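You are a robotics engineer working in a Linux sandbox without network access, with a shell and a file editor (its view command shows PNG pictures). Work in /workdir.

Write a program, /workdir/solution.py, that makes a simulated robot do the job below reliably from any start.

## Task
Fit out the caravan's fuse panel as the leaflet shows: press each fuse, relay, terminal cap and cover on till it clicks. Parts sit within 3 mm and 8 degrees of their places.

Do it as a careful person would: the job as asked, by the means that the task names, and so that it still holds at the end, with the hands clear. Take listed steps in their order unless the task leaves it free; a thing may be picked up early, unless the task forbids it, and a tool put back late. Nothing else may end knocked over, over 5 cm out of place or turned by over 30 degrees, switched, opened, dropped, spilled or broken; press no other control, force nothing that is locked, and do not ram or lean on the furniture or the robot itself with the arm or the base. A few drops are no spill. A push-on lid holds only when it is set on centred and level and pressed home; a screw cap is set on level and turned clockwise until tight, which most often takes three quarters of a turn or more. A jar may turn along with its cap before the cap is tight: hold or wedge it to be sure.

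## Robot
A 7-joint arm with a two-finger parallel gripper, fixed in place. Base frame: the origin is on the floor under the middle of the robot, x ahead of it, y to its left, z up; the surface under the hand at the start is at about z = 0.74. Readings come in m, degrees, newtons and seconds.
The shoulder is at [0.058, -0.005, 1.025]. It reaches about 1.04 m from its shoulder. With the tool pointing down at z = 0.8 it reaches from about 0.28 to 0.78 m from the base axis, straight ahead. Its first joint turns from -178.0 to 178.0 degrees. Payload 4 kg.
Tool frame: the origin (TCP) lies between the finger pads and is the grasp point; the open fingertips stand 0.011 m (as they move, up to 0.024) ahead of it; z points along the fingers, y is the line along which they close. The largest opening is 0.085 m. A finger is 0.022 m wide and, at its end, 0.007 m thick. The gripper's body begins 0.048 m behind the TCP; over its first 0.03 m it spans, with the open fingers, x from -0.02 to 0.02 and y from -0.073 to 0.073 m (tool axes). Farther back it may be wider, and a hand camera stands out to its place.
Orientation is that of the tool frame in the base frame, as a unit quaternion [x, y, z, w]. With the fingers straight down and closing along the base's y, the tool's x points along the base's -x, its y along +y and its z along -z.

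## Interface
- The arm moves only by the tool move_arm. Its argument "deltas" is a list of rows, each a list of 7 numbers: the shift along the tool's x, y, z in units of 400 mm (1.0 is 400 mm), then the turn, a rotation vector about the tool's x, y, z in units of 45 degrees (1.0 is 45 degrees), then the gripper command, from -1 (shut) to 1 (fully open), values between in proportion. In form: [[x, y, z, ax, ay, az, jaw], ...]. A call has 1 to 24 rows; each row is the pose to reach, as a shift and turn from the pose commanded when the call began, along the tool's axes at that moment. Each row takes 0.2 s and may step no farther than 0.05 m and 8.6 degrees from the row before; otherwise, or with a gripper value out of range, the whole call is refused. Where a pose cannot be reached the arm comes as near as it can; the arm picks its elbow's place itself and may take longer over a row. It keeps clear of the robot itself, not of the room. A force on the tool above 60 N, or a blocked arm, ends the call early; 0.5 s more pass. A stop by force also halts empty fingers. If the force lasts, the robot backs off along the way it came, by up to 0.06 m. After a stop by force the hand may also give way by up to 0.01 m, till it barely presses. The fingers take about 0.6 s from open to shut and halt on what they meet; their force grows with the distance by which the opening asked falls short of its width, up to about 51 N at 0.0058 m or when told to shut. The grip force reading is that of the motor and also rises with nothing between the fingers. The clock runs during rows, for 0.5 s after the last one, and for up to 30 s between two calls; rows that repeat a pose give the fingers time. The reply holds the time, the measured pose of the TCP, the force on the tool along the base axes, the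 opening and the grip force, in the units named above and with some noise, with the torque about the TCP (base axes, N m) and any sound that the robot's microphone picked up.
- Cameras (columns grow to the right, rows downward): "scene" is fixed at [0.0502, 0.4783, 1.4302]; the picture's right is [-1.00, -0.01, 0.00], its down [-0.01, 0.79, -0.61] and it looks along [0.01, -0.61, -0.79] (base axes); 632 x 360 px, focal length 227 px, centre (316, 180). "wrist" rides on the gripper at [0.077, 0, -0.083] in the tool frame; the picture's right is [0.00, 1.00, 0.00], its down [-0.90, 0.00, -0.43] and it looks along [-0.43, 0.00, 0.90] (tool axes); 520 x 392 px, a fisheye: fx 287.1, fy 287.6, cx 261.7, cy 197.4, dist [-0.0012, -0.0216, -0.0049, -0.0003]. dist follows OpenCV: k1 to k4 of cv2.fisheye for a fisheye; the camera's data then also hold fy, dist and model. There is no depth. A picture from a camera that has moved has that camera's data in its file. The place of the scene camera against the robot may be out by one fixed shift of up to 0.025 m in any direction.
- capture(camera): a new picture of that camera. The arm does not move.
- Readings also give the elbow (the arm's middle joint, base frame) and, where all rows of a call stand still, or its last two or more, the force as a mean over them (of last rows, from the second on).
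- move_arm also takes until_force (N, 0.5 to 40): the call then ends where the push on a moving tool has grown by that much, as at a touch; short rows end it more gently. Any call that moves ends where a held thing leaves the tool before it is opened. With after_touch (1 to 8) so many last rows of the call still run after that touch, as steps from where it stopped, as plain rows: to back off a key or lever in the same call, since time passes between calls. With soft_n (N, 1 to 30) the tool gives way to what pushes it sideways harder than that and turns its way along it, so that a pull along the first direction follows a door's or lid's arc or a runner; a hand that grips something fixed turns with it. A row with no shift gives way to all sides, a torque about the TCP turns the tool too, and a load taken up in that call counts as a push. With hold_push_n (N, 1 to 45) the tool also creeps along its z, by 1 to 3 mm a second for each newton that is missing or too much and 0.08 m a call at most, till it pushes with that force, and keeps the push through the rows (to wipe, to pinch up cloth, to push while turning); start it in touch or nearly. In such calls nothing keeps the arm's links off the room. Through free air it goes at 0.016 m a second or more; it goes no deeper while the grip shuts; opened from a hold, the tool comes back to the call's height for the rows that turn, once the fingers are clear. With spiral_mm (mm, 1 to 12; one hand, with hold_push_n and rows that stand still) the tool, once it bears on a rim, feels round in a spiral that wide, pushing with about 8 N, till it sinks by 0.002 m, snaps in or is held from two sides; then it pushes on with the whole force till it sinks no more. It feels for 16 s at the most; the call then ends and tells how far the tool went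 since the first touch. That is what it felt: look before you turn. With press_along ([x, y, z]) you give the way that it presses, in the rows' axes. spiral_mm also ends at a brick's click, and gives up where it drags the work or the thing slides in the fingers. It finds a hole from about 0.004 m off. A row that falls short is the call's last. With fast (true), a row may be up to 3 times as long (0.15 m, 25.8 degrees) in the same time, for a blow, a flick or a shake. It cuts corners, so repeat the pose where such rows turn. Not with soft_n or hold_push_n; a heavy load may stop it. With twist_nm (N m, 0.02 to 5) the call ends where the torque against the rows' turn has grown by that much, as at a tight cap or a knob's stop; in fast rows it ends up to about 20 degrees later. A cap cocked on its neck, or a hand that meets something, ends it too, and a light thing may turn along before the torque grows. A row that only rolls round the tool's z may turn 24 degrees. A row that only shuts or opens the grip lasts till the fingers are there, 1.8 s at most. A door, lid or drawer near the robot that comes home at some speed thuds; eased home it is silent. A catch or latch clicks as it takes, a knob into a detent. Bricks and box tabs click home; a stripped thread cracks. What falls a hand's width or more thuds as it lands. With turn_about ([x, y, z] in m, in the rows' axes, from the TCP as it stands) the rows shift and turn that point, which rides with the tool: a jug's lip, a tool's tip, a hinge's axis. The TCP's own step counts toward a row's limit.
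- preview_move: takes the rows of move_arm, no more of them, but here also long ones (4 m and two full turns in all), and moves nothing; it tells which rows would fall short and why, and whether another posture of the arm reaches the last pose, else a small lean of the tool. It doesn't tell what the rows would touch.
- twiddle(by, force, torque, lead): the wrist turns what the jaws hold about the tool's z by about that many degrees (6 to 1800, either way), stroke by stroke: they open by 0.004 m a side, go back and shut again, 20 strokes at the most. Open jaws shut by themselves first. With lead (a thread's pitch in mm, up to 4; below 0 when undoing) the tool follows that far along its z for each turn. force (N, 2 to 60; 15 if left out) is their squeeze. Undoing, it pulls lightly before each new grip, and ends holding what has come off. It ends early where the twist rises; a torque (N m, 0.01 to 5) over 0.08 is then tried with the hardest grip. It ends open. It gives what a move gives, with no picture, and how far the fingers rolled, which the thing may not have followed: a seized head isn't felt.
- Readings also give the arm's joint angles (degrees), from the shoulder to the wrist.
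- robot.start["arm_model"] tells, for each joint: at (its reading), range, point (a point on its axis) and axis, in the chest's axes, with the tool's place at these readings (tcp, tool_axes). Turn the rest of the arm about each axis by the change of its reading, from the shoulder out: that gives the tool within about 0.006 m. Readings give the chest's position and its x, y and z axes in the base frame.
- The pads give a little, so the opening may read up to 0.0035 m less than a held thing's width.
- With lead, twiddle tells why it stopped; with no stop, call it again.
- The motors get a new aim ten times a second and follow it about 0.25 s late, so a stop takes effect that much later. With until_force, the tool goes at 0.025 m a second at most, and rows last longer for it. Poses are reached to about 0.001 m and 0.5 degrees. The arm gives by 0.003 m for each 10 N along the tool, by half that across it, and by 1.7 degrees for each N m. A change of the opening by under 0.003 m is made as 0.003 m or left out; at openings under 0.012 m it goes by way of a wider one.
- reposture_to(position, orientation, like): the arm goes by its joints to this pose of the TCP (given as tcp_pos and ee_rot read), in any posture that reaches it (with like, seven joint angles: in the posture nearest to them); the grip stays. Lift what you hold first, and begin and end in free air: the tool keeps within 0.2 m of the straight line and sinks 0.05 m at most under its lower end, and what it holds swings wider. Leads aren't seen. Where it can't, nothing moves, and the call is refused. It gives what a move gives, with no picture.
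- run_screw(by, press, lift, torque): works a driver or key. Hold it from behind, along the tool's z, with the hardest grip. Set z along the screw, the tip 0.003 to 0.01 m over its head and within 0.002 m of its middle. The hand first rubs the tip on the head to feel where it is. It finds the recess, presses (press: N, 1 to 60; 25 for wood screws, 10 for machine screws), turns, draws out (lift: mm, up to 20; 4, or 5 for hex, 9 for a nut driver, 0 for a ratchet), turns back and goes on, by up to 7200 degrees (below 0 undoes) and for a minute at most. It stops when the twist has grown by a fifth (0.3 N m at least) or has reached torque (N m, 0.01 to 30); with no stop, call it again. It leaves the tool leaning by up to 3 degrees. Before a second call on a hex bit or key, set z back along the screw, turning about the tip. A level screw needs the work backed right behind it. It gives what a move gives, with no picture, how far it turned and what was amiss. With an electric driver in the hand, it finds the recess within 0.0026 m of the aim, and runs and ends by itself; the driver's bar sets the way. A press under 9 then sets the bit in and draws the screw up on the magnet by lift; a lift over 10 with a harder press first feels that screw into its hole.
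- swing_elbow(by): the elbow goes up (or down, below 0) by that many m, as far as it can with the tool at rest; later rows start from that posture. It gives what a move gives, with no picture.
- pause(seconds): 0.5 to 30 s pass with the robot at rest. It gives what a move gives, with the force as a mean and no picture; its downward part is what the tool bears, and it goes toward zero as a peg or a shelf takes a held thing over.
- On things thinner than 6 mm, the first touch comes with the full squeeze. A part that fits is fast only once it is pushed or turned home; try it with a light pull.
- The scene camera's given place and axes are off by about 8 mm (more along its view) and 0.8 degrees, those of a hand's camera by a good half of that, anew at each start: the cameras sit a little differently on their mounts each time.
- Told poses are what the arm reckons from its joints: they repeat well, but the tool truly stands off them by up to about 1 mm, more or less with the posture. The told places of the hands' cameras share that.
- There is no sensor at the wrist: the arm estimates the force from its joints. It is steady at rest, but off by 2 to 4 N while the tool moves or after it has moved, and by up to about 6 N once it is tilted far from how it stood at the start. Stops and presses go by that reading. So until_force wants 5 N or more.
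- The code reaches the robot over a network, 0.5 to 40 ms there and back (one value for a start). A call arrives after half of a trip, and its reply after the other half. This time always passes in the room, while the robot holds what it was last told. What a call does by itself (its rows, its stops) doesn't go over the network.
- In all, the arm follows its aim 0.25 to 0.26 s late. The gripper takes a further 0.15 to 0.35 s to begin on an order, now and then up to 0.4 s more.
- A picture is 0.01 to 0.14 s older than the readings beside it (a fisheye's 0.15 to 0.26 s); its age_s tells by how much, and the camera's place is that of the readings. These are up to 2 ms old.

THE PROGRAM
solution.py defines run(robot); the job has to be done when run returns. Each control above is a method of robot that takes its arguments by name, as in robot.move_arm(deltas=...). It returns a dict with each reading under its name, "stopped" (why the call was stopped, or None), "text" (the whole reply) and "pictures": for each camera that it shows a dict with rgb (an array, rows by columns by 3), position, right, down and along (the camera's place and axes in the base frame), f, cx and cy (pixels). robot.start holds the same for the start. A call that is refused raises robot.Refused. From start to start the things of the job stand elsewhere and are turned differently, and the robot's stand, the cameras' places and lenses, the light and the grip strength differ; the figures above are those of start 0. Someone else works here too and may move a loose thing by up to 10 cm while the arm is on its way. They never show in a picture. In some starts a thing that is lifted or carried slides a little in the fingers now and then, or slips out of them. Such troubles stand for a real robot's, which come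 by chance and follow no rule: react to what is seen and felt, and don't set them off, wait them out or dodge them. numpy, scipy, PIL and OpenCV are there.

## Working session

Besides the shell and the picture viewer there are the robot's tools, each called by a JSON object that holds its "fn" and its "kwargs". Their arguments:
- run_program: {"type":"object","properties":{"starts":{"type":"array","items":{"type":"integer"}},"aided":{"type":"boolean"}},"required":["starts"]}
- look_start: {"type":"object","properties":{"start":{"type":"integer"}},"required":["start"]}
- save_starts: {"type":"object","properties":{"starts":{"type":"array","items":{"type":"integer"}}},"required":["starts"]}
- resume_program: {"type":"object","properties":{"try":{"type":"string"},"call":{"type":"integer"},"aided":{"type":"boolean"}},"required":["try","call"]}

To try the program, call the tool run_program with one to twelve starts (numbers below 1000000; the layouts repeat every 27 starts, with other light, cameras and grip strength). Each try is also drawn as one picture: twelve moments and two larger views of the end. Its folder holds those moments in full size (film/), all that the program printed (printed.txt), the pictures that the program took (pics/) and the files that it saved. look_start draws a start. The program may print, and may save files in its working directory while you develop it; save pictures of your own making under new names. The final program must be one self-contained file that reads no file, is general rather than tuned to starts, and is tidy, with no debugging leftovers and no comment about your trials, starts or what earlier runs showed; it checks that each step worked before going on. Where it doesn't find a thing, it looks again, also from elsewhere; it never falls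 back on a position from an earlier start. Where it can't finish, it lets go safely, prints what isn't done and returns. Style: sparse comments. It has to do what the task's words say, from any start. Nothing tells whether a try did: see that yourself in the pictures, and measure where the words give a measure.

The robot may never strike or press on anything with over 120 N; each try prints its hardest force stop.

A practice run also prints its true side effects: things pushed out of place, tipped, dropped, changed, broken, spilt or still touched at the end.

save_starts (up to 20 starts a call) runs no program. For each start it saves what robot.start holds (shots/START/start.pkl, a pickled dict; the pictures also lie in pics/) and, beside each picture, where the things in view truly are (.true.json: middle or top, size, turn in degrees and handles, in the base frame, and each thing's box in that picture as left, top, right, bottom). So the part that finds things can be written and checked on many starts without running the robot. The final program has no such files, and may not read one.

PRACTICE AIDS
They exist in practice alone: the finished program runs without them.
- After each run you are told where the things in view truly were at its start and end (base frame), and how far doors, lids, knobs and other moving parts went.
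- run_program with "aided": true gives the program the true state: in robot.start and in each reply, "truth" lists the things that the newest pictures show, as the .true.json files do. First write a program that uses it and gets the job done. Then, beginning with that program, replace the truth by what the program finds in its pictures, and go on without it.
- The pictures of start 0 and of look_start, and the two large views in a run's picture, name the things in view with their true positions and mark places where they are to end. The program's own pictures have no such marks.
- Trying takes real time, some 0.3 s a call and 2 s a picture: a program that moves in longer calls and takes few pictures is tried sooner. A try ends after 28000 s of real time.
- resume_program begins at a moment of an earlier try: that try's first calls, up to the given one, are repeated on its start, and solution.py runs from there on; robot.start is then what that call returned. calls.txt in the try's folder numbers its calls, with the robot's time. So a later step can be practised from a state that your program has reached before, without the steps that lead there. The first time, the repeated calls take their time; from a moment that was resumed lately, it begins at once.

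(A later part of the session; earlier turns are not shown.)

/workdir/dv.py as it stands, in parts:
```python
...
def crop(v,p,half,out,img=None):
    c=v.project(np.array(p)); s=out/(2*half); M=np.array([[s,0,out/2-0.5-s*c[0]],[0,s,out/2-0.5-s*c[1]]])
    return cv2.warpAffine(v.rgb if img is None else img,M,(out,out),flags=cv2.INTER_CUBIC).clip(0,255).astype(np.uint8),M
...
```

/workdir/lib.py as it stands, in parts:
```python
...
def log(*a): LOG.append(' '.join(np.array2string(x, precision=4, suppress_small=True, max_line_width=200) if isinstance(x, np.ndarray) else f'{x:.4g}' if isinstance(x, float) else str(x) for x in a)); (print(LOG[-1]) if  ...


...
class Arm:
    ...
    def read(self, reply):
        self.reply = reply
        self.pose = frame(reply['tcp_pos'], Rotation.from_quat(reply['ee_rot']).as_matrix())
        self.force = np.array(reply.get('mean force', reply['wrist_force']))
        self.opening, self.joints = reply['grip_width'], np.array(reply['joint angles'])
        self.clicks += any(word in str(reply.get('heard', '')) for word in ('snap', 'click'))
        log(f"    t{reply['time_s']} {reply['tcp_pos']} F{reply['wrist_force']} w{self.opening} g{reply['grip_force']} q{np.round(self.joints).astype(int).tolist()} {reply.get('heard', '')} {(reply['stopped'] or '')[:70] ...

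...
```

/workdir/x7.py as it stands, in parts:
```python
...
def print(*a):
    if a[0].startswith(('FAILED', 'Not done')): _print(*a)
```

{"fn": "run_program", "kwargs": {"starts": [138,139,140,141,142,143,144,145,146,147,148,149]}}

```text
start 138: the program ran to its end; ended at 982 s after 734 calls; force stops 0; side effects: none; picture: runs/045_start138/film.png
truly, at the start (base frame, m): red fuse middle [0.671, -0.18, 0.743], turned 101.0 degrees; orange fuse middle [0.542, 0.346, 0.743], turned -114.0 degrees; blue fuse middle [0.4, 0.313, 0.743], turned 71.0 degrees; red fuse middle [0.494, 0.431, 0.743], turned 27.0 degrees; yellow fuse middle [0.363, -0.236, 0.743], turned -139.0 degrees; blue fuse middle [0.591, -0.448, 0.743], turned -146.0 degrees; orange fuse middle [0.406, -0.035, 0.743], turned 104.0 degrees; yellow fuse middle [0.39, 0.058, 0.743], turned 40.0 degrees; red fuse middle [0.667, -0.458, 0.743], turned -137.0 degrees; black relay middle [0.668, -0.02, 0.748], turned 86.0 degrees; purple relay middle [0.744, -0.228, 0.748], turned 63.0 degrees; black relay middle [0.614, -0.379, 0.748], turned 27.0 degrees; red terminal cap middle [0.548, -0.401, 0.751], turned 33.0 degrees; black terminal cap middle [0.473, -0.153, 0.751], turned -97.0 degrees; fuse cover middle [0.607, 0.276, 0.752], turned -81.0 degrees; fuse cover middle [0.75, 0.416, 0.752], turned 34.0 degrees
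truly, at the end (base frame, m): red fuse middle [0.58, 0.08, 0.78], turned -90.0 degrees; blue fuse middle [0.58, 0.106, 0.779], turned -90.0 degrees; yellow fuse middle [0.52, 0.08, 0.78], turned -90.0 degrees; blue fuse middle [0.52, 0.158, 0.779], turned -90.0 degrees; green fuse middle [0.52, 0.132, 0.779], turned -90.0 degrees; orange fuse middle [0.52, 0.106, 0.78], turned -90.0 degrees; yellow fuse middle [0.58, 0.054, 0.779], turned -90.0 degrees; red fuse middle [0.52, 0.054, 0.779], turned -90.0 degrees; black relay middle [0.594, -0.002, 0.787], turned -90.0 degrees; purple relay middle [0.55, -0.002, 0.787], turned -90.0 degrees; black relay middle [0.506, -0.002, 0.787], turned -90.0 degrees; red terminal cap middle [0.58, -0.058, 0.779], turned 43.0 degrees; black terminal cap middle [0.52, -0.058, 0.779], turned -103.0 degrees; fuse cover middle [0.58, 0.106, 0.781], turned -90.0 degrees; fuse cover middle [0.52, 0.106, 0.781], turned -90.0 degrees; fuse holder middle [0.428, 0.337, 0.746], turned -85.0 degrees
Every part has clicked home.

start 139: the program ran to its end; ended at 992 s after 757 calls; force stops 0; side effects: none; picture: runs/045_start139/film.png
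truly, at the start (base frame, m): red fuse middle [0.438, -0.096, 0.743], turned -6.0 degrees; blue fuse middle [0.407, 0.265, 0.743], turned -14.0 degrees; red fuse middle [0.437, 0.213, 0.743], turned -94.0 degrees; yellow fuse middle [0.725, -0.263, 0.743], turned 29.0 degrees; blue fuse middle [0.406, 0.024, 0.743], turned 162.0 degrees; green fuse middle [0.414, 0.081, 0.743], turned 26.0 degrees; orange fuse middle [0.356, -0.319, 0.743], turned -38.0 degrees; yellow fuse middle [0.752, 0.389, 0.743], turned 63.0 degrees; red fuse middle [0.67, -0.319, 0.743], turned 115.0 degrees; black relay middle [0.567, -0.444, 0.748], turned -103.0 degrees; purple relay middle [0.705, -0.155, 0.748], turned 8.0 degrees; black relay middle [0.435, -0.023, 0.748], turned -12.0 degrees; red terminal cap middle [0.655, -0.168, 0.751], turned -34.0 degrees; black terminal cap middle [0.464, -0.26, 0.751], turned 36.0 degrees; fuse cover middle [0.589, 0.446, 0.752], turned -146.0 degrees; fuse cover middle [0.639, 0.229, 0.752], turned -114.0 degrees
truly, at the end (base frame, m): red fuse middle [0.58, 0.03, 0.78], turned -90.0 degrees; orange fuse middle [0.58, 0.082, 0.779], turned -90.0 degrees; blue fuse middle [0.52, 0.108, 0.779], turned -90.0 degrees; red fuse middle [0.58, 0.108, 0.779], turned -90.0 degrees; yellow fuse middle [0.58, 0.004, 0.779], turned -90.0 degrees; blue fuse middle [0.58, 0.056, 0.78], turned -90.0 degrees; green fuse middle [0.52, 0.082, 0.779], turned -90.0 degrees; orange fuse middle [0.52, 0.056, 0.779], turned -90.0 degrees; yellow fuse middle [0.52, 0.03, 0.778], turned -90.0 degrees; red fuse middle [0.52, 0.004, 0.779], turned -90.0 degrees; black relay middle [0.506, -0.051, 0.787], turned -90.0 degrees; purple relay middle [0.55, -0.052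, 0.787], turned -90.0 degrees; black relay middle [0.594, -0.052, 0.787], turned -90.0 degrees; red terminal cap middle [0.58, -0.108, 0.779], turned -43.0 degrees; black terminal cap middle [0.52, -0.108, 0.779], turned 45.0 degrees; fuse cover middle [0.52, 0.056, 0.781], turned 90.0 degrees
yellow fuse in place 5 of the back row: the part slipped out of the fingers
yellow fuse in place 5 of the back row: it does not lie where it was expected
yellow fuse in place 5 of the back row: the arm did not get through
yellow fuse in place 4 of the front row: the part slipped out of the fingers
cover of the front row: the part slipped out of the fingers
Every part has clicked home.

start 140: the program ran to its end; ended at 971 s after 756 calls; force stops 0; side effects: none; picture: runs/045_start140/film.png
truly, at the start (base frame, m): red fuse middle [0.035, -0.611, 0.743], turned -171.0 degrees; orange fuse middle [0.547, -0.19, 0.743], turned 138.0 degrees; blue fuse middle [0.385, -0.309, 0.743], turned 157.0 degrees; red fuse middle [0.461, -0.165, 0.743], turned 83.0 degrees; yellow fuse middle [0.347, -0.268, 0.743], turned -166.0 degrees; green fuse middle [0.627, -0.029, 0.743], turned -44.0 degrees; orange fuse middle [0.278, -0.373, 0.743], turned 66.0 degrees; red fuse middle [0.151, -0.657, 0.743], turned 115.0 degrees; black relay middle [0.326, -0.326, 0.748], turned -166.0 degrees; purple relay middle [0.487, -0.547, 0.748], turned -61.0 degrees; black relay middle [0.546, -0.498, 0.748], turned -12.0 degrees; red terminal cap middle [0.236, -0.465, 0.751], turned -44.0 degrees; black terminal cap middle [0.254, -0.292, 0.751], turned 153.0 degrees; fuse cover middle [0.646, -0.286, 0.752], turned 28.0 degrees; fuse cover middle [0.819, -0.409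, 0.752], turned 39.0 degrees
truly, at the end (base frame, m): red fuse middle [0.441, -0.365, 0.779], turned -135.0 degrees; orange fuse middle [0.539, -0.352, 0.778], turned -135.0 degrees; blue fuse middle [0.515, -0.291, 0.779], turned -135.0 degrees; red fuse middle [0.557, -0.334, 0.778], turned -135.0 degrees; yellow fuse middle [0.483, -0.407, 0.779], turned -135.0 degrees; blue fuse middle [0.521, -0.371, 0.779], turned -135.0 degrees; green fuse middle [0.496, -0.31, 0.779], turned -135.0 degrees; orange fuse middle [0.478, -0.328, 0.779], turned -135.0 degrees; yellow fuse middle [0.46, -0.347, 0.779], turned -135.0 degrees; red fuse middle [0.502, -0.389, 0.779], turned -135.0 degrees; black relay middle [0.392, -0.395, 0.787], turned -135.0 degrees; purple relay middle [0.423, -0.426, 0.787], turned -135.0 degrees; black relay middle [0.454, -0.457, 0.787], turned -135.0 degrees; red terminal cap middle [0.404, -0.487, 0.779], turned -48.0 degrees; black terminal cap middle [0.362, -0.444, 0.779], turned 135.0 degrees; fuse cover middle [0.52, -0.371, 0.781], turned 45.0 degrees
black relay in socket 1: the part slipped out of the fingers
black relay in socket 1: the part slipped out of the fingers
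Every part has clicked home.

start 141: the program ran to its end; ended at 980 s after 778 calls; force stops 0; side effects: none; picture: runs/045_start141/film.png
truly, at the start (base frame, m): red fuse middle [0.549, -0.427, 0.743], turned 178.0 degrees; orange fuse middle [0.672, 0.095, 0.743], turned -104.0 degrees; blue fuse middle [0.339, 0.321, 0.743], turned 12.0 degrees; red fuse middle [0.404, 0.1, 0.743], turned 8.0 degrees; yellow fuse middle [0.619, -0.369, 0.743], turned 105.0 degrees; blue fuse middle [0.428, -0.352, 0.743], turned -8.0 degrees; green fuse middle [0.554, 0.157, 0.744], turned 86.0 degrees; orange fuse middle [0.704, -0.166, 0.743], turned 72.0 degrees; yellow fuse middle [0.503, 0.251, 0.743], turned 84.0 degrees; red fuse middle [0.677, -0.208, 0.743], turned 109.0 degrees; black relay middle [0.417, -0.43, 0.748], turned -79.0 degrees; purple relay middle [0.653, 0.026, 0.748], turned 14.0 degrees; black relay middle [0.681, -0.09, 0.748], turned -65.0 degrees; red terminal cap middle [0.407, -0.076, 0.751], turned -157.0 degrees; black terminal cap middle [0.604, -0.181, 0.751], turned 47.0 degrees; fuse cover middle [0.619, 0.287, 0.752], turned -77.0 degrees
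truly, at the end (base frame, m): red fuse middle [0.52, 0.004, 0.779], turned -90.0 degrees; blue fuse middle [0.58, 0.056, 0.779], turned -90.0 degrees; yellow fuse middle [0.519, 0.03, 0.778], turned -90.0 degrees; blue fuse middle [0.52, 0.108, 0.779], turned -90.0 degrees; green fuse middle [0.52, 0.082, 0.778], turned -90.0 degrees; orange fuse middle [0.52, 0.056, 0.778], turned -90.0 degrees; yellow fuse middle [0.58, 0.004, 0.779], turned -90.0 degrees; red fuse middle [0.58, 0.03, 0.779], turned -90.0 degrees; black relay middle [0.506, -0.052, 0.787], turned -90.0 degrees; purple relay middle [0.55, -0.052, 0.787], turned -90.0 degrees; black relay middle [0.594, -0.052, 0.787], turned -90.0 degrees; red terminal cap middle [0.58, -0.108, 0.779], turned -165.0 degrees; black terminal cap middle [0.52, -0.108, 0.779], turned 44.0 degrees; fuse cover middle [0.58, 0.056, 0.781], turned -90.0 degrees; fuse cover middle [0.52, 0.056, 0.781], turned -90.0 degrees; fuse holder middle [0.543, 0.322, 0.746], turned -98.0 degrees
green fuse in place 2 of the front row: the part slipped out of the fingers
orange fuse in place 3 of the front row: the part slipped out of the fingers
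Every part has clicked home.

start 142: the program ran to its end; ended at 956 s after 722 calls; force stops 0; side effects: none; picture: runs/045_start142/film.png
truly, at the start (base frame, m): red fuse middle [0.44, -0.164, 0.743], turned 133.0 degrees; orange fuse middle [0.555, 0.137, 0.743], turned 95.0 degrees; red fuse middle [0.766, 0.227, 0.743], turned 86.0 degrees; yellow fuse middle [0.708, -0.184, 0.743], turned 108.0 degrees; blue fuse middle [0.489, -0.544, 0.743], turned 58.0 degrees; green fuse middle [0.649, 0.24, 0.743], turned 134.0 degrees; yellow fuse middle [0.438, 0.059, 0.743], turned -163.0 degrees; red fuse middle [0.378, -0.121, 0.743], turned 91.0 degrees; black relay middle [0.566, -0.582, 0.748], turned -108.0 degrees; black relay middle [0.629, -0.212, 0.748], turned -88.0 degrees; red terminal cap middle [0.737, -0.353, 0.751], turned -132.0 degrees; black terminal cap middle [0.369, -0.507, 0.751], turned -21.0 degrees; fuse cover middle [0.648, 0.321, 0.752], turned -32.0 degrees; fuse cover middle [0.668, 0.086, 0.752], turned -96.0 degrees; fuse holder middle [0.525, -0.335, 0.746], turned -90.0 degrees; relay holder middle [0.61, -0.33, 0.747], turned -90.0 degrees
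truly, at the end (base frame, m): red fuse middle [0.58, -0.02, 0.779], turned -90.0 degrees; orange fuse middle [0.58, 0.032, 0.778], turned -90.0 degrees; blue fuse middle [0.58, 0.006, 0.778], turned -90.0 degrees; red fuse middle [0.58, 0.058, 0.779], turned -90.0 degrees; yellow fuse middle [0.52, -0.02, 0.778], turned -90.0 degrees; blue fuse middle [0.52, 0.058, 0.778], turned -90.0 degrees; green fuse middle [0.521, 0.032, 0.779], turned -90.0 degrees; orange fuse middle [0.52, 0.006, 0.778], turned -90.0 degrees; yellow fuse middle [0.58, -0.046, 0.778], turned -90.0 degrees; red fuse middle [0.52, -0.046, 0.779], turned -90.0 degrees; black relay middle [0.506, -0.102, 0.787], turned -90.0 degrees; purple relay middle [0.55, -0.101, 0.787], turned -90.0 degrees; black relay middle [0.594, -0.102, 0.787], turned -90.0 degrees; red terminal cap middle [0.58, -0.158, 0.779], turned -166.0 degrees; black terminal cap middle [0.52, -0.158, 0.779], turned 2.0 degrees; fuse cover middle [0.52, 0.006, 0.781], turned -90.0 degrees
Every part has clicked home.

start 143: the program ran to its end; ended at 954 s after 716 calls; force stops 0; side effects: none; picture: runs/045_start143/film.png
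truly, at the start (base frame, m): red fuse middle [0.179, -0.512, 0.743], turned -24.0 degrees; blue fuse middle [0.331, -0.365, 0.743], turned -103.0 degrees; red fuse middle [0.722, 0.019, 0.743], turned 156.0 degrees; yellow fuse middle [0.195, -0.69, 0.743], turned -130.0 degrees; blue fuse middle [0.359, -0.31, 0.743], turned -112.0 degrees; green fuse middle [0.679, -0.199, 0.743], turned 82.0 degrees; orange fuse middle [0.272, -0.585, 0.743], turned -176.0 degrees; yellow fuse middle [0.493, -0.2, 0.743], turned 125.0 degrees; red fuse middle [0.374, -0.674, 0.743], turned -91.0 degrees; black relay middle [0.579, -0.468, 0.748], turned -26.0 degrees; purple relay middle [0.359, -0.798, 0.748], turned 29.0 degrees; black relay middle [0.607, -0.419, 0.748], turned 8.0 degrees; red terminal cap middle [0.441, -0.547, 0.751], turned 171.0 degrees; black terminal cap middle [0.236, -0.76, 0.751], turned 149.0 degrees; fuse cover middle [0.567, -0.073, 0.752], turned 43.0 degrees; fuse cover middle [0.842, -0.185, 0.752], turned 180.0 degrees
truly, at the end (base frame, m): red fuse middle [0.476, -0.33, 0.779], turned -135.0 degrees; blue fuse middle [0.55, -0.256, 0.779], turned -135.0 degrees; yellow fuse middle [0.495, -0.312, 0.779], turned -135.0 degrees; blue fuse middle [0.556, -0.335, 0.779], turned -135.0 degrees; green fuse middle [0.531, -0.274, 0.779], turned -135.0 degrees; orange fuse middle [0.514, -0.293, 0.779], turned -135.0 degrees; yellow fuse middle [0.519, -0.372, 0.779], turned -135.0 degrees; red fuse middle [0.537, -0.354, 0.779], turned -135.0 degrees; black relay middle [0.489, -0.421, 0.787], turned -135.0 degrees; purple relay middle [0.458, -0.39, 0.787], turned -135.0 degrees; black relay middle [0.427, -0.359, 0.787], turned -135.0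 degrees; red terminal cap middle [0.44, -0.451, 0.779], turned 149.0 degrees; black terminal cap middle [0.397, -0.409, 0.779], turned 102.0 degrees; fuse cover middle [0.556, -0.335, 0.781], turned 45.0 degrees; fuse cover middle [0.513, -0.293, 0.781], turned 45.0 degrees; fuse holder middle [0.679, -0.134, 0.746], turned -135.0 degrees
orange fuse in place 3 of the front row: the fingers did not close on it squarely
Every part has clicked home.

start 144: the program ran to its end; ended at 899 s after 694 calls; force stops 0; side effects: none; picture: runs/045_start144/film.png
truly, at the start (base frame, m): red fuse middle [0.481, -0.109, 0.743], turned 5.0 degrees; orange fuse middle [0.386, 0.285, 0.743], turned -162.0 degrees; blue fuse middle [0.683, 0.207, 0.743], turned -107.0 degrees; red fuse middle [0.616, 0.348, 0.743], turned 30.0 degrees; yellow fuse middle [0.416, -0.248, 0.743], turned 153.0 degrees; blue fuse middle [0.443, 0.157, 0.743], turned -84.0 degrees; green fuse middle [0.684, 0.516, 0.743], turned -135.0 degrees; orange fuse middle [0.613, -0.351, 0.743], turned 38.0 degrees; yellow fuse middle [0.695, 0.153, 0.743], turned -55.0 degrees; red fuse middle [0.546, -0.021, 0.743], turned -76.0 degrees; black relay middle [0.421, 0.117, 0.748], turned 12.0 degrees; purple relay middle [0.664, -0.025, 0.748], turned -39.0 degrees; black relay middle [0.799, -0.312, 0.748], turned 46.0 degrees; red terminal cap middle [0.593, -0.309, 0.751], turned -177.0 degrees; black terminal cap middle [0.439, 0.003, 0.751], turned 33.0 degrees; fuse cover middle [0.587, 0.461, 0.752], turned 85.0 degrees
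truly, at the end (base frame, m): red fuse middle [0.52, 0.154, 0.779], turned -90.0 degrees; orange fuse middle [0.58, 0.232, 0.779], turned -90.0 degrees; blue fuse middle [0.58, 0.206, 0.779], turned -90.0 degrees; red fuse middle [0.58, 0.258, 0.78], turned -90.0 degrees; yellow fuse middle [0.52, 0.18, 0.779], turned -90.0 degrees; blue fuse middle [0.52, 0.258, 0.779], turned -90.0 degrees; green fuse middle [0.52, 0.232, 0.78], turned -90.0 degrees; orange fuse middle [0.52, 0.206, 0.779], turned -90.0 degrees; yellow fuse middle [0.58, 0.154, 0.779], turned -90.0 degrees; red fuse middle [0.58, 0.18, 0.779], turned -90.0 degrees; black relay middle [0.594, 0.098, 0.787], turned -90.0 degrees; purple relay middle [0.55, 0.098, 0.787], turned -90.0 degrees; black relay middle [0.506, 0.098, 0.787], turned -90.0 degrees; red terminal cap middle [0.58, 0.042, 0.779], turned -167.0 degrees; black terminal cap middle [0.52, 0.042, 0.779], turned 4.0 degrees; fuse cover middle [0.52, 0.206, 0.781], turned 90.0 degrees
Every part has clicked home.

start 145: the program ran to its end; ended at 990 s after 736 calls; force stops 0; side effects: none; picture: runs/045_start145/film.png
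truly, at the start (base frame, m): red fuse middle [0.671, -0.155, 0.743], turned 27.0 degrees; orange fuse middle [0.695, 0.022, 0.743], turned -48.0 degrees; blue fuse middle [0.471, 0.197, 0.743], turned 35.0 degrees; red fuse middle [0.349, 0.024, 0.743], turned 170.0 degrees; yellow fuse middle [0.592, -0.164, 0.743], turned 161.0 degrees; blue fuse middle [0.682, -0.209, 0.743], turned -152.0 degrees; green fuse middle [0.615, 0.369, 0.743], turned -120.0 degrees; yellow fuse middle [0.641, 0.027, 0.743], turned 149.0 degrees; red fuse middle [0.654, -0.081, 0.743], turned 162.0 degrees; black relay middle [0.342, -0.114, 0.748], turned -27.0 degrees; purple relay middle [0.704, -0.396, 0.748], turned 11.0 degrees; black relay middle [0.509, -0.491, 0.748], turned -136.0 degrees; red terminal cap middle [0.601, -0.408, 0.751], turned 97.0 degrees; black terminal cap middle [0.676, -0.313, 0.751], turned 35.0 degrees; fuse cover middle [0.666, 0.323, 0.752], turned 177.0 degrees; fuse cover middle [0.397, 0.273, 0.752], turned 71.0 degrees
truly, at the end (base frame, m): red fuse middle [0.58, 0.03, 0.78], turned -90.0 degrees; orange fuse middle [0.58, 0.082, 0.78], turned -90.0 degrees; blue fuse middle [0.58, 0.056, 0.779], turned -90.0 degrees; red fuse middle [0.52, 0.004, 0.779], turned -90.0 degrees; yellow fuse middle [0.52, 0.03, 0.779], turned -90.0 degrees; blue fuse middle [0.52, 0.108, 0.779], turned -90.0 degrees; green fuse middle [0.52, 0.082, 0.78], turned -90.0 degrees; orange fuse middle [0.52, 0.056, 0.779], turned -90.0 degrees; yellow fuse middle [0.58, 0.004, 0.779], turned -90.0 degrees; red fuse middle [0.58, 0.108, 0.779], turned -90.0 degrees; black relay middle [0.594, -0.052, 0.787], turned -90.0 degrees; purple relay middle [0.55,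 -0.051, 0.787], turned -90.0 degrees; black relay middle [0.506, -0.052, 0.787], turned -90.0 degrees; red terminal cap middle [0.58, -0.108, 0.779], turned 104.0 degrees; black terminal cap middle [0.52, -0.108, 0.779], turned 31.0 degrees; fuse cover middle [0.58, 0.056, 0.781], turned 90.0 degrees
yellow fuse in place 5 of the back row: the arm did not get through
Every part has clicked home.

start 146: the program ran to its end; ended at 968 s after 718 calls; force stops 0; side effects: none; picture: runs/045_start146/film.png
truly, at the start (base frame, m): red fuse middle [0.53, -0.203, 0.745], turned -150.0 degrees; orange fuse middle [0.632, 0.341, 0.743], turned -45.0 degrees; blue fuse middle [0.405, -0.053, 0.743], turned -15.0 degrees; red fuse middle [0.565, 0.353, 0.743], turned 167.0 degrees; yellow fuse middle [0.7, -0.257, 0.743], turned -70.0 degrees; blue fuse middle [0.693, -0.32, 0.743], turned 77.0 degrees; green fuse middle [0.609, 0.261, 0.743], turned 92.0 degrees; orange fuse middle [0.454, -0.286, 0.743], turned 82.0 degrees; yellow fuse middle [0.782, 0.269, 0.743], turned 51.0 degrees; red fuse middle [0.429, -0.377, 0.743], turned -111.0 degrees; black relay middle [0.438, -0.555, 0.748], turned -7.0 degrees; purple relay middle [0.533, -0.499, 0.748], turned 116.0 degrees; black relay middle [0.455, -0.235, 0.748], turned 179.0 degrees; red terminal cap middle [0.624, -0.468, 0.751], turned 156.0 degrees; black terminal cap middle [0.435, -0.175, 0.751], turned 147.0 degrees; fuse cover middle [0.624, 0.168, 0.752], turned 136.0 degrees
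truly, at the end (base frame, m): red fuse middle [0.58, 0.058, 0.779], turned -90.0 degrees; orange fuse middle [0.58, 0.032, 0.78], turned -90.0 degrees; blue fuse middle [0.58, 0.006, 0.779], turned -90.0 degrees; red fuse middle [0.58, -0.02, 0.779], turned -90.0 degrees; yellow fuse middle [0.58, -0.046, 0.779], turned -90.0 degrees; blue fuse middle [0.52, 0.058, 0.779], turned -90.0 degrees; green fuse middle [0.52, 0.032, 0.779], turned -90.0 degrees; orange fuse middle [0.52, 0.006, 0.779], turned -90.0 degrees; yellow fuse middle [0.52, -0.02, 0.779], turned -90.0 degrees; red fuse middle [0.52, -0.046, 0.779], turned -90.0 degrees; black relay middle [0.506, -0.102, 0.787], turned -90.0 degrees; purple relay middle [0.55, -0.102, 0.787], turned -90.0 degrees; black relay middle [0.594, -0.102, 0.787], turned -90.0 degrees; red terminal cap middle [0.58, -0.158, 0.779], turned 165.0 degrees; black terminal cap middle [0.52, -0.158, 0.779], turned 134.0 degrees; fuse cover middle [0.58, 0.006, 0.781], turned 90.0 degrees
Every part has clicked home.

start 147: the program ran to its end; ended at 986 s after 725 calls; force stops 0; side effects: none; picture: runs/045_start147/film.png
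truly, at the start (base frame, m): red fuse middle [0.441, -0.019, 0.743], turned -77.0 degrees; orange fuse middle [0.319, 0.379, 0.743], turned 52.0 degrees; blue fuse middle [0.669, 0.419, 0.743], turned 78.0 degrees; red fuse middle [0.683, 0.119, 0.743], turned -68.0 degrees; yellow fuse middle [0.647, -0.111, 0.743], turned 102.0 degrees; blue fuse middle [0.396, -0.217, 0.743], turned 137.0 degrees; green fuse middle [0.437, 0.175, 0.743], turned 101.0 degrees; orange fuse middle [0.783, -0.235, 0.743], turned -146.0 degrees; yellow fuse middle [0.724, 0.453, 0.743], turned -70.0 degrees; red fuse middle [0.406, 0.041, 0.743], turned 9.0 degrees; black relay middle [0.663, 0.04, 0.748], turned -88.0 degrees; purple relay middle [0.615, -0.2, 0.753], turned -8.0 degrees; black relay middle [0.451, -0.26, 0.748], turned 174.0 degrees; red terminal cap middle [0.625, -0.318, 0.751], turned -67.0 degrees; black terminal cap middle [0.661, -0.417, 0.751], turned -139.0 degrees; fuse cover middle [0.67, 0.239, 0.752], turned 92.0 degrees
truly, at the end (base frame, m): red fuse middle [0.58, 0.08, 0.779], turned -90.0 degrees; orange fuse middle [0.58, 0.132, 0.779], turned -90.0 degrees; blue fuse middle [0.58, 0.106, 0.78], turned -90.0 degrees; red fuse middle [0.58, 0.158, 0.779], turned -90.0 degrees; yellow fuse middle [0.58, 0.054, 0.779], turned -90.0 degrees; blue fuse middle [0.52, 0.158, 0.779], turned -90.0 degrees; green fuse middle [0.52, 0.132, 0.779], turned 90.0 degrees; orange fuse middle [0.52, 0.106, 0.779], turned -90.0 degrees; yellow fuse middle [0.52, 0.08, 0.779], turned -90.0 degrees; red fuse middle [0.52, 0.054, 0.779], turned -90.0 degrees; black relay middle [0.594, -0.002, 0.787], turned -90.0 degrees; purple relay middle [0.55, -0.001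, 0.787], turned -90.0 degrees; black relay middle [0.506, -0.002, 0.787], turned -90.0 degrees; red terminal cap middle [0.58, -0.058, 0.779], turned -68.0 degrees; black terminal cap middle [0.52, -0.058, 0.779], turned -136.0 degrees; fuse cover middle [0.58, 0.106, 0.781], turned 90.0 degrees
green fuse in place 2 of the front row: the part slipped out of the fingers
black relay in socket 3: the fingers did not close on it squarely
Every part has clicked home.

start 148: the program ran to its end; ended at 953 s after 705 calls; force stops 0; side effects: none; picture: runs/045_start148/film.png
truly, at the start (base frame, m): red fuse middle [0.468, -0.201, 0.743], turned 141.0 degrees; orange fuse middle [0.626, 0.402, 0.743], turned 113.0 degrees; blue fuse middle [0.635, 0.054, 0.743], turned 111.0 degrees; red fuse middle [0.706, 0.337, 0.743], turned 106.0 degrees; yellow fuse middle [0.412, -0.342, 0.743], turned -62.0 degrees; blue fuse middle [0.682, -0.324, 0.743], turned 37.0 degrees; green fuse middle [0.635, 0.273, 0.743], turned 152.0 degrees; orange fuse middle [0.75, -0.406, 0.743], turned 133.0 degrees; yellow fuse middle [0.589, 0.256, 0.743], turned 73.0 degrees; red fuse middle [0.673, -0.272, 0.743], turned -94.0 degrees; black relay middle [0.572, -0.286, 0.748], turned -25.0 degrees; purple relay middle [0.735, -0.261, 0.748], turned -131.0 degrees; black relay middle [0.599, -0.123, 0.748], turned -104.0 degrees; red terminal cap middle [0.352, -0.165, 0.751], turned 79.0 degrees; black terminal cap middle [0.344, -0.237, 0.751], turned 111.0 degrees; fuse cover middle [0.391, 0.359, 0.752], turned -75.0 degrees
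truly, at the end (base frame, m): red fuse middle [0.58, 0.08, 0.779], turned -90.0 degrees; orange fuse middle [0.58, 0.132, 0.78], turned -90.0 degrees; blue fuse middle [0.58, 0.106, 0.778], turned -90.0 degrees; red fuse middle [0.58, 0.158, 0.779], turned -90.0 degrees; yellow fuse middle [0.52, 0.08, 0.779], turned -90.0 degrees; blue fuse middle [0.52, 0.158, 0.78], turned -90.0 degrees; green fuse middle [0.52, 0.132, 0.779], turned -90.0 degrees; orange fuse middle [0.52, 0.106, 0.779], turned -90.0 degrees; yellow fuse middle [0.58, 0.054, 0.779], turned -90.0 degrees; red fuse middle [0.52, 0.054, 0.779], turned -90.0 degrees; black relay middle [0.506, -0.002, 0.787], turned -90.0 degrees; purple relay middle [0.55, -0.002, 0.787], turned -90.0 degrees; black relay middle [0.594, -0.001, 0.787], turned -90.0 degrees; red terminal cap middle [0.58, -0.058, 0.779], turned 76.0 degrees; black terminal cap middle [0.52, -0.058, 0.779], turned 121.0 degrees; fuse cover middle [0.58, 0.106, 0.781], turned -90.0 degrees
Every part has clicked home.

start 149: the program ran to its end; ended at 923 s after 694 calls; force stops 0; side effects: none; picture: runs/045_start149/film.png
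truly, at the start (base frame, m): red fuse middle [0.449, 0.062, 0.743], turned -102.0 degrees; orange fuse middle [0.619, 0.204, 0.743], turned -118.0 degrees; blue fuse middle [0.692, -0.012, 0.743], turned -81.0 degrees; red fuse middle [0.373, 0.421, 0.743], turned -41.0 degrees; yellow fuse middle [0.694, -0.313, 0.743], turned 175.0 degrees; blue fuse middle [0.674, -0.244, 0.743], turned 81.0 degrees; green fuse middle [0.655, 0.155, 0.743], turned 101.0 degrees; orange fuse middle [0.457, -0.188, 0.743], turned 106.0 degrees; yellow fuse middle [0.471, 0.219, 0.743], turned 130.0 degrees; red fuse middle [0.406, -0.354, 0.743], turned -98.0 degrees; black relay middle [0.37, -0.006, 0.748], turned 42.0 degrees; purple relay middle [0.58, -0.398, 0.748], turned 99.0 degrees; black relay middle [0.706, -0.403, 0.748], turned 79.0 degrees; red terminal cap middle [0.785, -0.27, 0.751], turned -19.0 degrees; black terminal cap middle [0.698, -0.066, 0.751], turned -101.0 degrees; fuse cover middle [0.627, 0.467, 0.752], turned 86.0 degrees
truly, at the end (base frame, m): red fuse middle [0.58, 0.158, 0.779], turned -90.0 degrees; orange fuse middle [0.58, 0.132, 0.779], turned -90.0 degrees; blue fuse middle [0.58, 0.106, 0.778], turned -90.0 degrees; red fuse middle [0.58, 0.08, 0.779], turned -90.0 degrees; yellow fuse middle [0.52, 0.08, 0.779], turned -90.0 degrees; blue fuse middle [0.52, 0.158, 0.779], turned -90.0 degrees; green fuse middle [0.52, 0.132, 0.779], turned -90.0 degrees; orange fuse middle [0.52, 0.106, 0.778], turned -90.0 degrees; yellow fuse middle [0.58, 0.054, 0.778], turned -90.0 degrees; red fuse middle [0.52, 0.054, 0.779], turned -90.0 degrees; black relay middle [0.594, -0.002, 0.787], turned -90.0 degrees; purple relay middle [0.55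, -0.002, 0.787], turned -90.0 degrees; black relay middle [0.506, -0.002, 0.787], turned -90.0 degrees; red terminal cap middle [0.58, -0.058, 0.779], turned -137.0 degrees; black terminal cap middle [0.52, -0.058, 0.779], turned -136.0 degrees; fuse cover middle [0.52, 0.106, 0.781], turned 90.0 degrees
Every part has clicked home.
```

```bash
cd /workdir && python3 e42.py 045; cp -r src src_045; python3 - <<'EOF'
from PIL import Image, ImageDraw
import glob
fs=sorted(glob.glob('runs/045_start*/film.png'))
print(Image.open(fs[0]).size)
W=Image.new('RGB',(4*480,3*400))
for i,f in enumerate(fs):
    im=Image.open(f).convert('RGB').crop((720,600,1200,1000))
    ImageDraw.Draw(im).text((5,5),f.split('/')[1],fill=(255,0,0))
    W.paste(im,((i%4)*480,(i//4)*400))
W.save('v/a.png')
EOF
```

```text
120 inserts, missed 0 clicked in the grip 65
tool at release [-0.7 -0.1  0.8  1.2  1.3] force [ 9.3 10.2 15.2 23.3 25.2]
fuse at release [1.3 1.6 2.8 3.5 4.1] offset [0.9 1.2 2.  2.9 3.3] touch [-3.7 -3.3 -2.5 -1.5 -0.4]
{'stage': 123, 'direct': 123, 'direct of the fingers': 3, 'direct it was expected': 1, 'stage not get through': 2, 'stage of the fingers': 2, 'stage on it squarely': 1}
(1280, 1000)
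```

View /workdir/v/a.png

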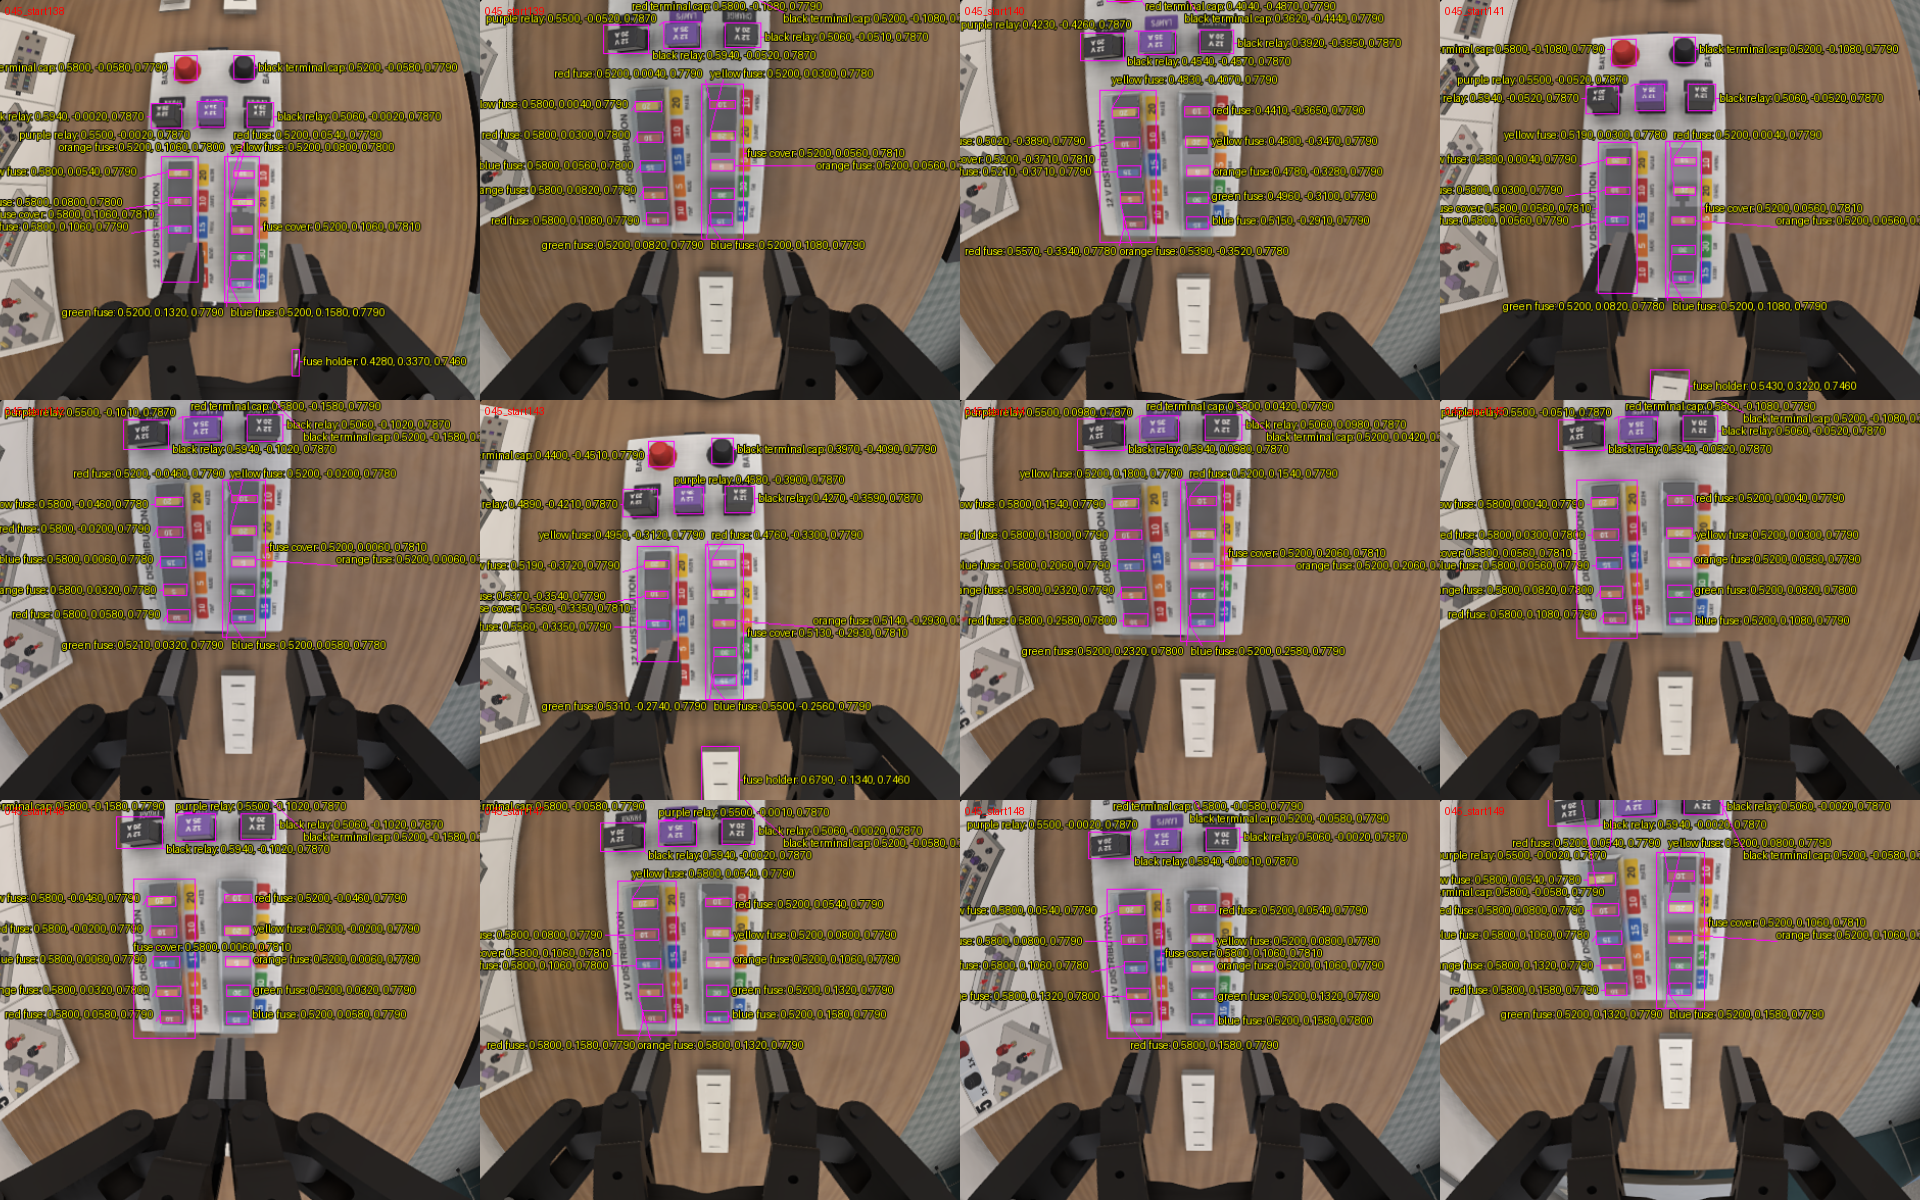

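```bash
cd /workdir && for s in 139 145; do echo == $s; grep -n "did not get through" runs/045_start$s/log.txt; n=$(grep -n "did not get through" runs/045_start$s/log.txt | head -1 | cut -d: -f1); sed -n "$((n-22)),$((n+3))p" runs/045_start$s/log.txt | cut -c1-260; done
```

```text
== 139
767:  TROUBLE yellow fuse in place 5 of the back row the arm did not get through
    t331.7 [0.5796, -0.0267, 0.8539] F[0.7, 2.2, -0.1] w0.0297 g0.0 q[-7, 46, 20, 83, -43, 72, -46]  
   picture 47
   refit yellow fuse at [0.5801 0.0183 0.7847] yaw 83.0 up [ 0.  0. -1.] q 0.91 n 583 moved [ 0.7251 11.9836  0.    ]
  grasp fuse to stage cost 6.5 axis 1 lean 28 roll -89 [ 0.5795 -0.005   0.8021] 0.0291 True
    t333.3 [0.5789, -0.005, 0.8263] F[-0.2, -0.1, 0.1] w0.0297 g0.0 q[-5, 48, 19, 86, -44, 67, -45]  
    t335.2 [0.579, -0.0048, 0.7985] F[-0.1, -1.3, 1.2] w0.0297 g0.0 q[-6, 50, 18, 86, -46, 64, -43]  
   height at grasp -3.615
    t336.4 [0.5799, -0.0047, 0.7986] F[2.8, -0.4, 2.8] w0.0253 g42.9 q[-6, 50, 18, 86, -46, 64, -43]  
    t337.4 [0.5801, -0.0046, 0.7986] F[17.7, 2.3, -33.3] w0.0253 g43.3 q[-6, 50, 18, 86, -45, 64, -44]  
    t338.1 [0.5801, -0.0046, 0.7986] F[18.2, 2.2, -32.9] w0.0253 g43.2 q[-6, 50, 18, 86, -45, 64, -44]  
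    missed by [14.9 -0.6 28.9] [-0.2  0.5  0.2]
    t338.9 [0.58, -0.0045, 0.7986] F[2.6, -0.4, 1.4] w0.0253 g43.1 q[-6, 50, 18, 86, -45, 64, -44]  
    t339.8 [0.5802, -0.0044, 0.7987] F[15.7, 0.0, -33.8] w0.0253 g43.1 q[-5, 50, 18, 86, -45, 64, -44]  
    t340.5 [0.5802, -0.0044, 0.7988] F[15.2, 0.3, -34.6] w0.0253 g42.8 q[-5, 50, 18, 86, -45, 64, -44]  
    missed by [11.3 -0.2 22.1] [-0.2  0.4  0.2]
    t341.8 [0.5806, -0.0089, 0.8102] F[-11.8, 0.1, -5.0] w0.0187 g42.2 q[-4, 51, 20, 82, -42, 70, -50]  stopped in row 4: the arm was blocked (hand on something outside); the
    ended early: oints allow a turn about the tool's z of: [140.0, -300.0] 
    missed by [108.7  -2.4 202.5] [-3.   0.7  2.7]
    t343.8 [0.4508, 0.0025, 1.0309] F[0.5, 1.0, 1.5] w0.0187 g42.2 q[0, 20, 25, 92, -30, 86, -60]  
    t344.5 [0.4512, 0.0026, 1.0303] F[0.4, 1.0, 1.2] w0.0187 g42.9 q[0, 20, 25, 92, -30, 86, -60]  
    missed by [-1.3 -1.9 11.3] [-0.2  0.7 -0.3]
    t348.4 [0.4499, -0.004, 1.0393] F[1.5, 0.6, 1.7] w0.0187 g42.9 q[4, 5, 5, 103, 0, 62, 1]  
  TROUBLE yellow fuse in place 5 of the back row the arm did not get through
    t349.4 [0.4497, -0.0039, 1.0653] F[0.3, -0.5, -0.1] w0.0187 g42.1 q[4, 4, 5, 100, 0, 66, 0]  
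    t353.6 [0.3675, -0.0453, 0.7919] F[-1.2, 2.4, 0.1] w0.0187 g42.7 q[-71, 68, -33, 106, -18, 59, 145]  
    t356.1 [0.3684, -0.0458, 0.7602] F[-0.7, 2.7, 0.7] w0.0187 g42.6 q[-70, 72, -32, 105, -16, 57, 146]  stopped in row 10: the force on the tool changed by as much as was ask
== 145
718:  TROUBLE yellow fuse in place 5 of the back row the arm did not get through
   height at grasp 0.2055
    t323.8 [0.6468, 0.0243, 0.7651] F[1.4, -0.5, 2.3] w0.0192 g50.6 q[162, -60, 142, 75, 39, 58, -56]  
    t325.0 [0.6467, 0.0257, 0.8092] F[-0.9, 0.5, 0.2] w0.0192 g51.0 q[161, -57, 140, 74, 37, 63, -56]  
    t330.5 [0.3904, -0.0518, 0.8091] F[0.6, -0.4, 0.1] w0.0192 g50.9 q[123, -48, 112, 128, 62, 52, 39]  
    t331.2 [0.3907, -0.0515, 0.7956] F[-0.4, -1.3, -0.7] w0.0192 g50.9 q[124, -50, 114, 128, 66, 50, 38]  
    t333.6 [0.3903, -0.0525, 0.7648] F[0.5, -1.2, 1.9] w0.0192 g50.2 q[127, -53, 118, 129, 72, 48, 33]  stopped in row 9: the force on the tool changed by as much as was aske
    ended early:  joints allow a turn about the tool's z of: [270.0, -150.0] 
   set down at height 0.5055
    t334.8 [0.3903, -0.0524, 0.7648] F[0.8, -1.0, 1.0] w0.0292 g0.1 q[127, -53, 118, 129, 72, 48, 33]  
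    t335.9 [0.3903, -0.0523, 0.7952] F[-0.9, 0.8, 0.4] w0.0292 g0.0 q[124, -50, 113, 128, 66, 51, 37]  
    t341.1 [0.3891, -0.0038, 0.7915] F[-1.3, 1.4, 1.5] w0.0292 g0.0 q[175, -81, 114, 116, 76, 117, -171]  
    ended early: out of reach, approached as far as the arm can: row 23 (row 23: joint 1, 6 at its end (1 is at the shoulder); short by 0.003 m and 6.0 degrees) joints allow a turn about the tool's z of: [0.0, -340.0] 
    missed by [ 4.1 -0.9  8.1] [  2.2  -9.7 -25.9]
    t341.8 [0.3897, -0.0049, 0.7912] F[-1.7, 1.7, 2.1] w0.0292 g0.1 q[175, -81, 115, 115, 76, 117, -172]  
    ended early: out of reach, approached as far as the arm can: row 1 (row 1: joint 1, 6 at its end (1 is at the shoulder); short by 0.003 m and 6.0 degrees) joints allow a turn about the tool's z of: [0.0, -340.0] 
    missed by [ 4.3 -1.5  9.3] [  1.8  -9.3 -24.6]
    t342.8 [0.3895, -0.0048, 0.8165] F[-1.3, 0.1, 1.5] w0.0292 g0.1 q[175, -76, 114, 116, 73, 117, -171]  
    t344.6 [0.3891, -0.0054, 1.0408] F[-1.6, 1.0, 0.0] w0.0292 g0.1 q[173, -36, 115, 108, 55, 114, -137]  
    t345.6 [0.3892, -0.0054, 1.0403] F[-1.7, 0.5, -0.4] w0.0292 g0.0 q[174, -35, 118, 108, 54, 112, -136]  
    t346.7 [0.4495, -0.0063, 1.0403] F[-2.7, 1.0, -2.0] w0.0292 g0.0 q[174, -40, 120, 99, 62, 115, -129]  
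    t347.5 [0.4493, -0.0062, 1.0405] F[-2.6, 1.0, -2.0] w0.0292 g0.0 q[174, -40, 120, 99, 62, 115, -129]  
    t355.9 [0.4504, -0.0057, 1.0395] F[1.0, -0.6, 2.2] w0.0292 g0.0 q[5, 5, 7, 103, -1, 62, 1]  
  TROUBLE yellow fuse in place 5 of the back row the arm did not get through
    t356.9 [0.4509, -0.0054, 1.0651] F[1.9, -0.6, 1.4] w0.0292 g0.0 q[5, 4, 7, 100, 0, 66, 1]  
    t358.8 [0.3432, -0.0118, 0.8148] F[-0.3, -1.6, -0.7] w0.0852 g0.2 q[-2, 22, 1, 134, -1, 23, -6]  
   picture 49
```

```bash
cd /workdir && python3 - <<'EOF'
import glob,re,numpy as np
for d in sorted(glob.glob('runs/0[234]*_start*')):
    try: L=open(d+'/log.txt').read().splitlines()
    except: continue
    fl=[];prev=None
    for i,l in enumerate(L):
        m=re.search(r' q\[([^\]]*)\]',l)
        if not m: continue
        q=[int(v) for v in m.group(1).split(',')]
        f=abs(q[2])>100 and q[1]<0
        if f: fl.append(i)
    if fl: print(d,len(fl),fl[0],fl[-1])
EOF
grep -n " q\[" runs/045_start145/log.txt | awk -F'q\\[' '{split($2,a,","); if (a[2]+0<0) print}' | head -3 | cut -c1-200
```

```text
runs/025_start39 1052 383 4211
runs/030_start18 30 1527 1575
runs/045_start145 27 460 715
461:    t291.0 [0.64, 0.0002, 0.9698] F[0.1, 0.0, 0.2] w0.0852 g0.1 q[146, -30, 134, 100, 40, 36, -31]  
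463:    t294.0 [0.5937, -0.2386, 0.9695] F[-1.5, 1.4, 2.6] w0.0852 g0.1 q[123, -29, 137, 99, 36, 34, -25]  
467:    t298.1 [0.2733, -0.264, 0.9597] F[-2.1, 0.9, 0.8] w0.0852 g0.1 q[70, -5, 122, 122, 4, 45, 7]  
```

```bash
cd /workdir && python3 - <<'EOF'
import glob,re,numpy as np,collections
tab=[];pan=[]
for d in sorted(glob.glob('runs/0[234]*_start*')):
    if int(d[5:8])<25: continue
    try: L=open(d+'/log.txt').read().splitlines()
    except: continue
    for i,l in enumerate(L):
        if 'height at grasp' in l:
            h=float(l.split()[-1])
            g=next((L[j] for j in range(i,max(i-25,0),-1) if L[j].startswith('  grasp')),None)
            r=next((L[j] for j in range(i,max(i-25,0),-1) if 'refit' in L[j]),None)
            if not g or not r or not g.endswith('True'): continue
            z=float(re.search(r'at \[([^\]]*)\]',r).group(1).split()[2])
            w=re.search(r' w([\d.]+) g([\d.]+)',L[i+1])
            nxt=next((x for x in L[i+1:i+14] if 'TROUBLE' in x or 'set down' in x or 'touched' in x),'')
            (pan if z>0.768 and 'cover' not in r else tab).append((h,d[5:],g.split()[1],z,w and w.groups(),g.split()[-2],nxt.strip()[-45:]))
print(len(tab),np.percentile([t[0] for t in tab],[0,0.2,1,10,50,90]).round(1))
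print([t for t in tab if t[0]<-2.5][:12])
print(len(pan))
for t in pan:
    if t[0]<-2.5: print(t)
EOF
```

```text
3121 [-3.7 -3.2 -1.9 -1.  -0.4 -0. ]
[(-3.288, '026_start70', 'fuse', 0.748, ('0.0196', '43.9'), '0.0291', 'set down at height 0.9041'), (-2.991, '027_start16', 'fuse', 0.7466, ('0.0196', '51.1'), '0.0291', 'set down at height 0.2964'), (-3.299, '027_start39', 'terminal', 0.7618, ('0.016', '6.5'), '0.0292', ' cap the fingers did not close on it squarely'), (-2.974, '027_start39', 'terminal', 0.7629, ('0.0232', '44.6'), '0.031', 'set down at height 11.72'), (-2.932, '027_start39', 'terminal', 0.7609, ('0.016', '17.0'), '0.0292', ' cap the fingers did not close on it squarely'), (-3.205, '027_start39', 'terminal', 0.7627, ('0.016', '6.8'), '0.0292', ' cap the fingers did not close on it squarely'), (-3.232, '027_start39', 'terminal', 0.761, ('0.016', '6.6'), '0.0292', ' cap the fingers did not close on it squarely'), (-3.651, '027_start39', 'terminal', 0.7608, ('0.016', '6.4'), '0.0292', ' cap the fingers did not close on it squarely'), (-3.261, '027_start39', 'terminal', 0.7604, ('0.016', '29.9'), '0.0292', ' cap the fingers did not close on it squarely'), (-3.005, '027_start39', 'terminal', 0.7605, ('0.016', '16.5'), '0.0292', ' cap the fingers did not close on it squarely'), (-2.847, '027_start39', 'terminal', 0.7617, ('0.016', '16.5'), '0.0292', ' cap the fingers did not close on it squarely'), (-3.148, '027_start39', 'terminal', 0.7611, ('0.0232', '44.2'), '0.031', 'set down at height 8.091')]
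76
(-3.234, '025_start1', 'fuse', 0.7849, ('0.0255', '44.3'), '0.0291', '5 of the back row the arm did not get through')
(-2.804, '025_start20', 'fuse', 0.7815, ('0.0197', '47.1'), '0.0291', 'set down at height 1.526')
(-3.433, '025_start20', 'fuse', 0.7858, ('0.0251', '46.5'), '0.0291', '5 of the back row the arm did not get through')
(-3.361, '027_start1', 'relay', 0.7909, ('0.0163', '44.2'), '0.045', 'et 3 the fingers did not close on it squarely')
(-3.125, '027_start39', 'fuse', 0.7954, ('0.0061', '55.2'), '0.016', 'set down at height -0.2201')
(-2.627, '027_start5', 'fuse', 0.7806, ('0.0191', '49.5'), '0.0291', 'set down at height -0.3095')
(-2.629, '029_start83', 'fuse', 0.7818, ('0.0196', '46.4'), '0.0291', 'set down at height -0.1575')
(-2.577, '029_start85', 'fuse', 0.7796, ('0.0191', '50.7'), '0.0291', 'set down at height -0.3178')
(-3.357, '030_start25', 'lump', 0.7781, ('0.0196', '20.9'), '0.03529', 'set down at height 8.043')
(-3.004, '030_start28', 'fuse', 0.7825, ('0.0197', '44.9'), '0.0291', 'set down at height 0.6339')
(-3.055, '035_start112', 'fuse', 0.781, ('0.019', '50.7'), '0.0291', 'set down at height -0.3821')
(-3.066, '042_start122', 'fuse', 0.7912, ('0.0196', '44.8'), '0.0291', 'set down at height 1.422')
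(-2.977, '044_start132', 'fuse', 0.7819, ('0.0192', '46.3'), '0.0291', 'set down at height 0.3559')
(-3.219, '044_start133', 'fuse', 0.7905, ('0.0195', '43.6'), '0.0291', 'set down at height 0.007408')
(-3.615, '045_start139', 'fuse', 0.7847, ('0.0253', '42.9'), '0.0291', '')
```

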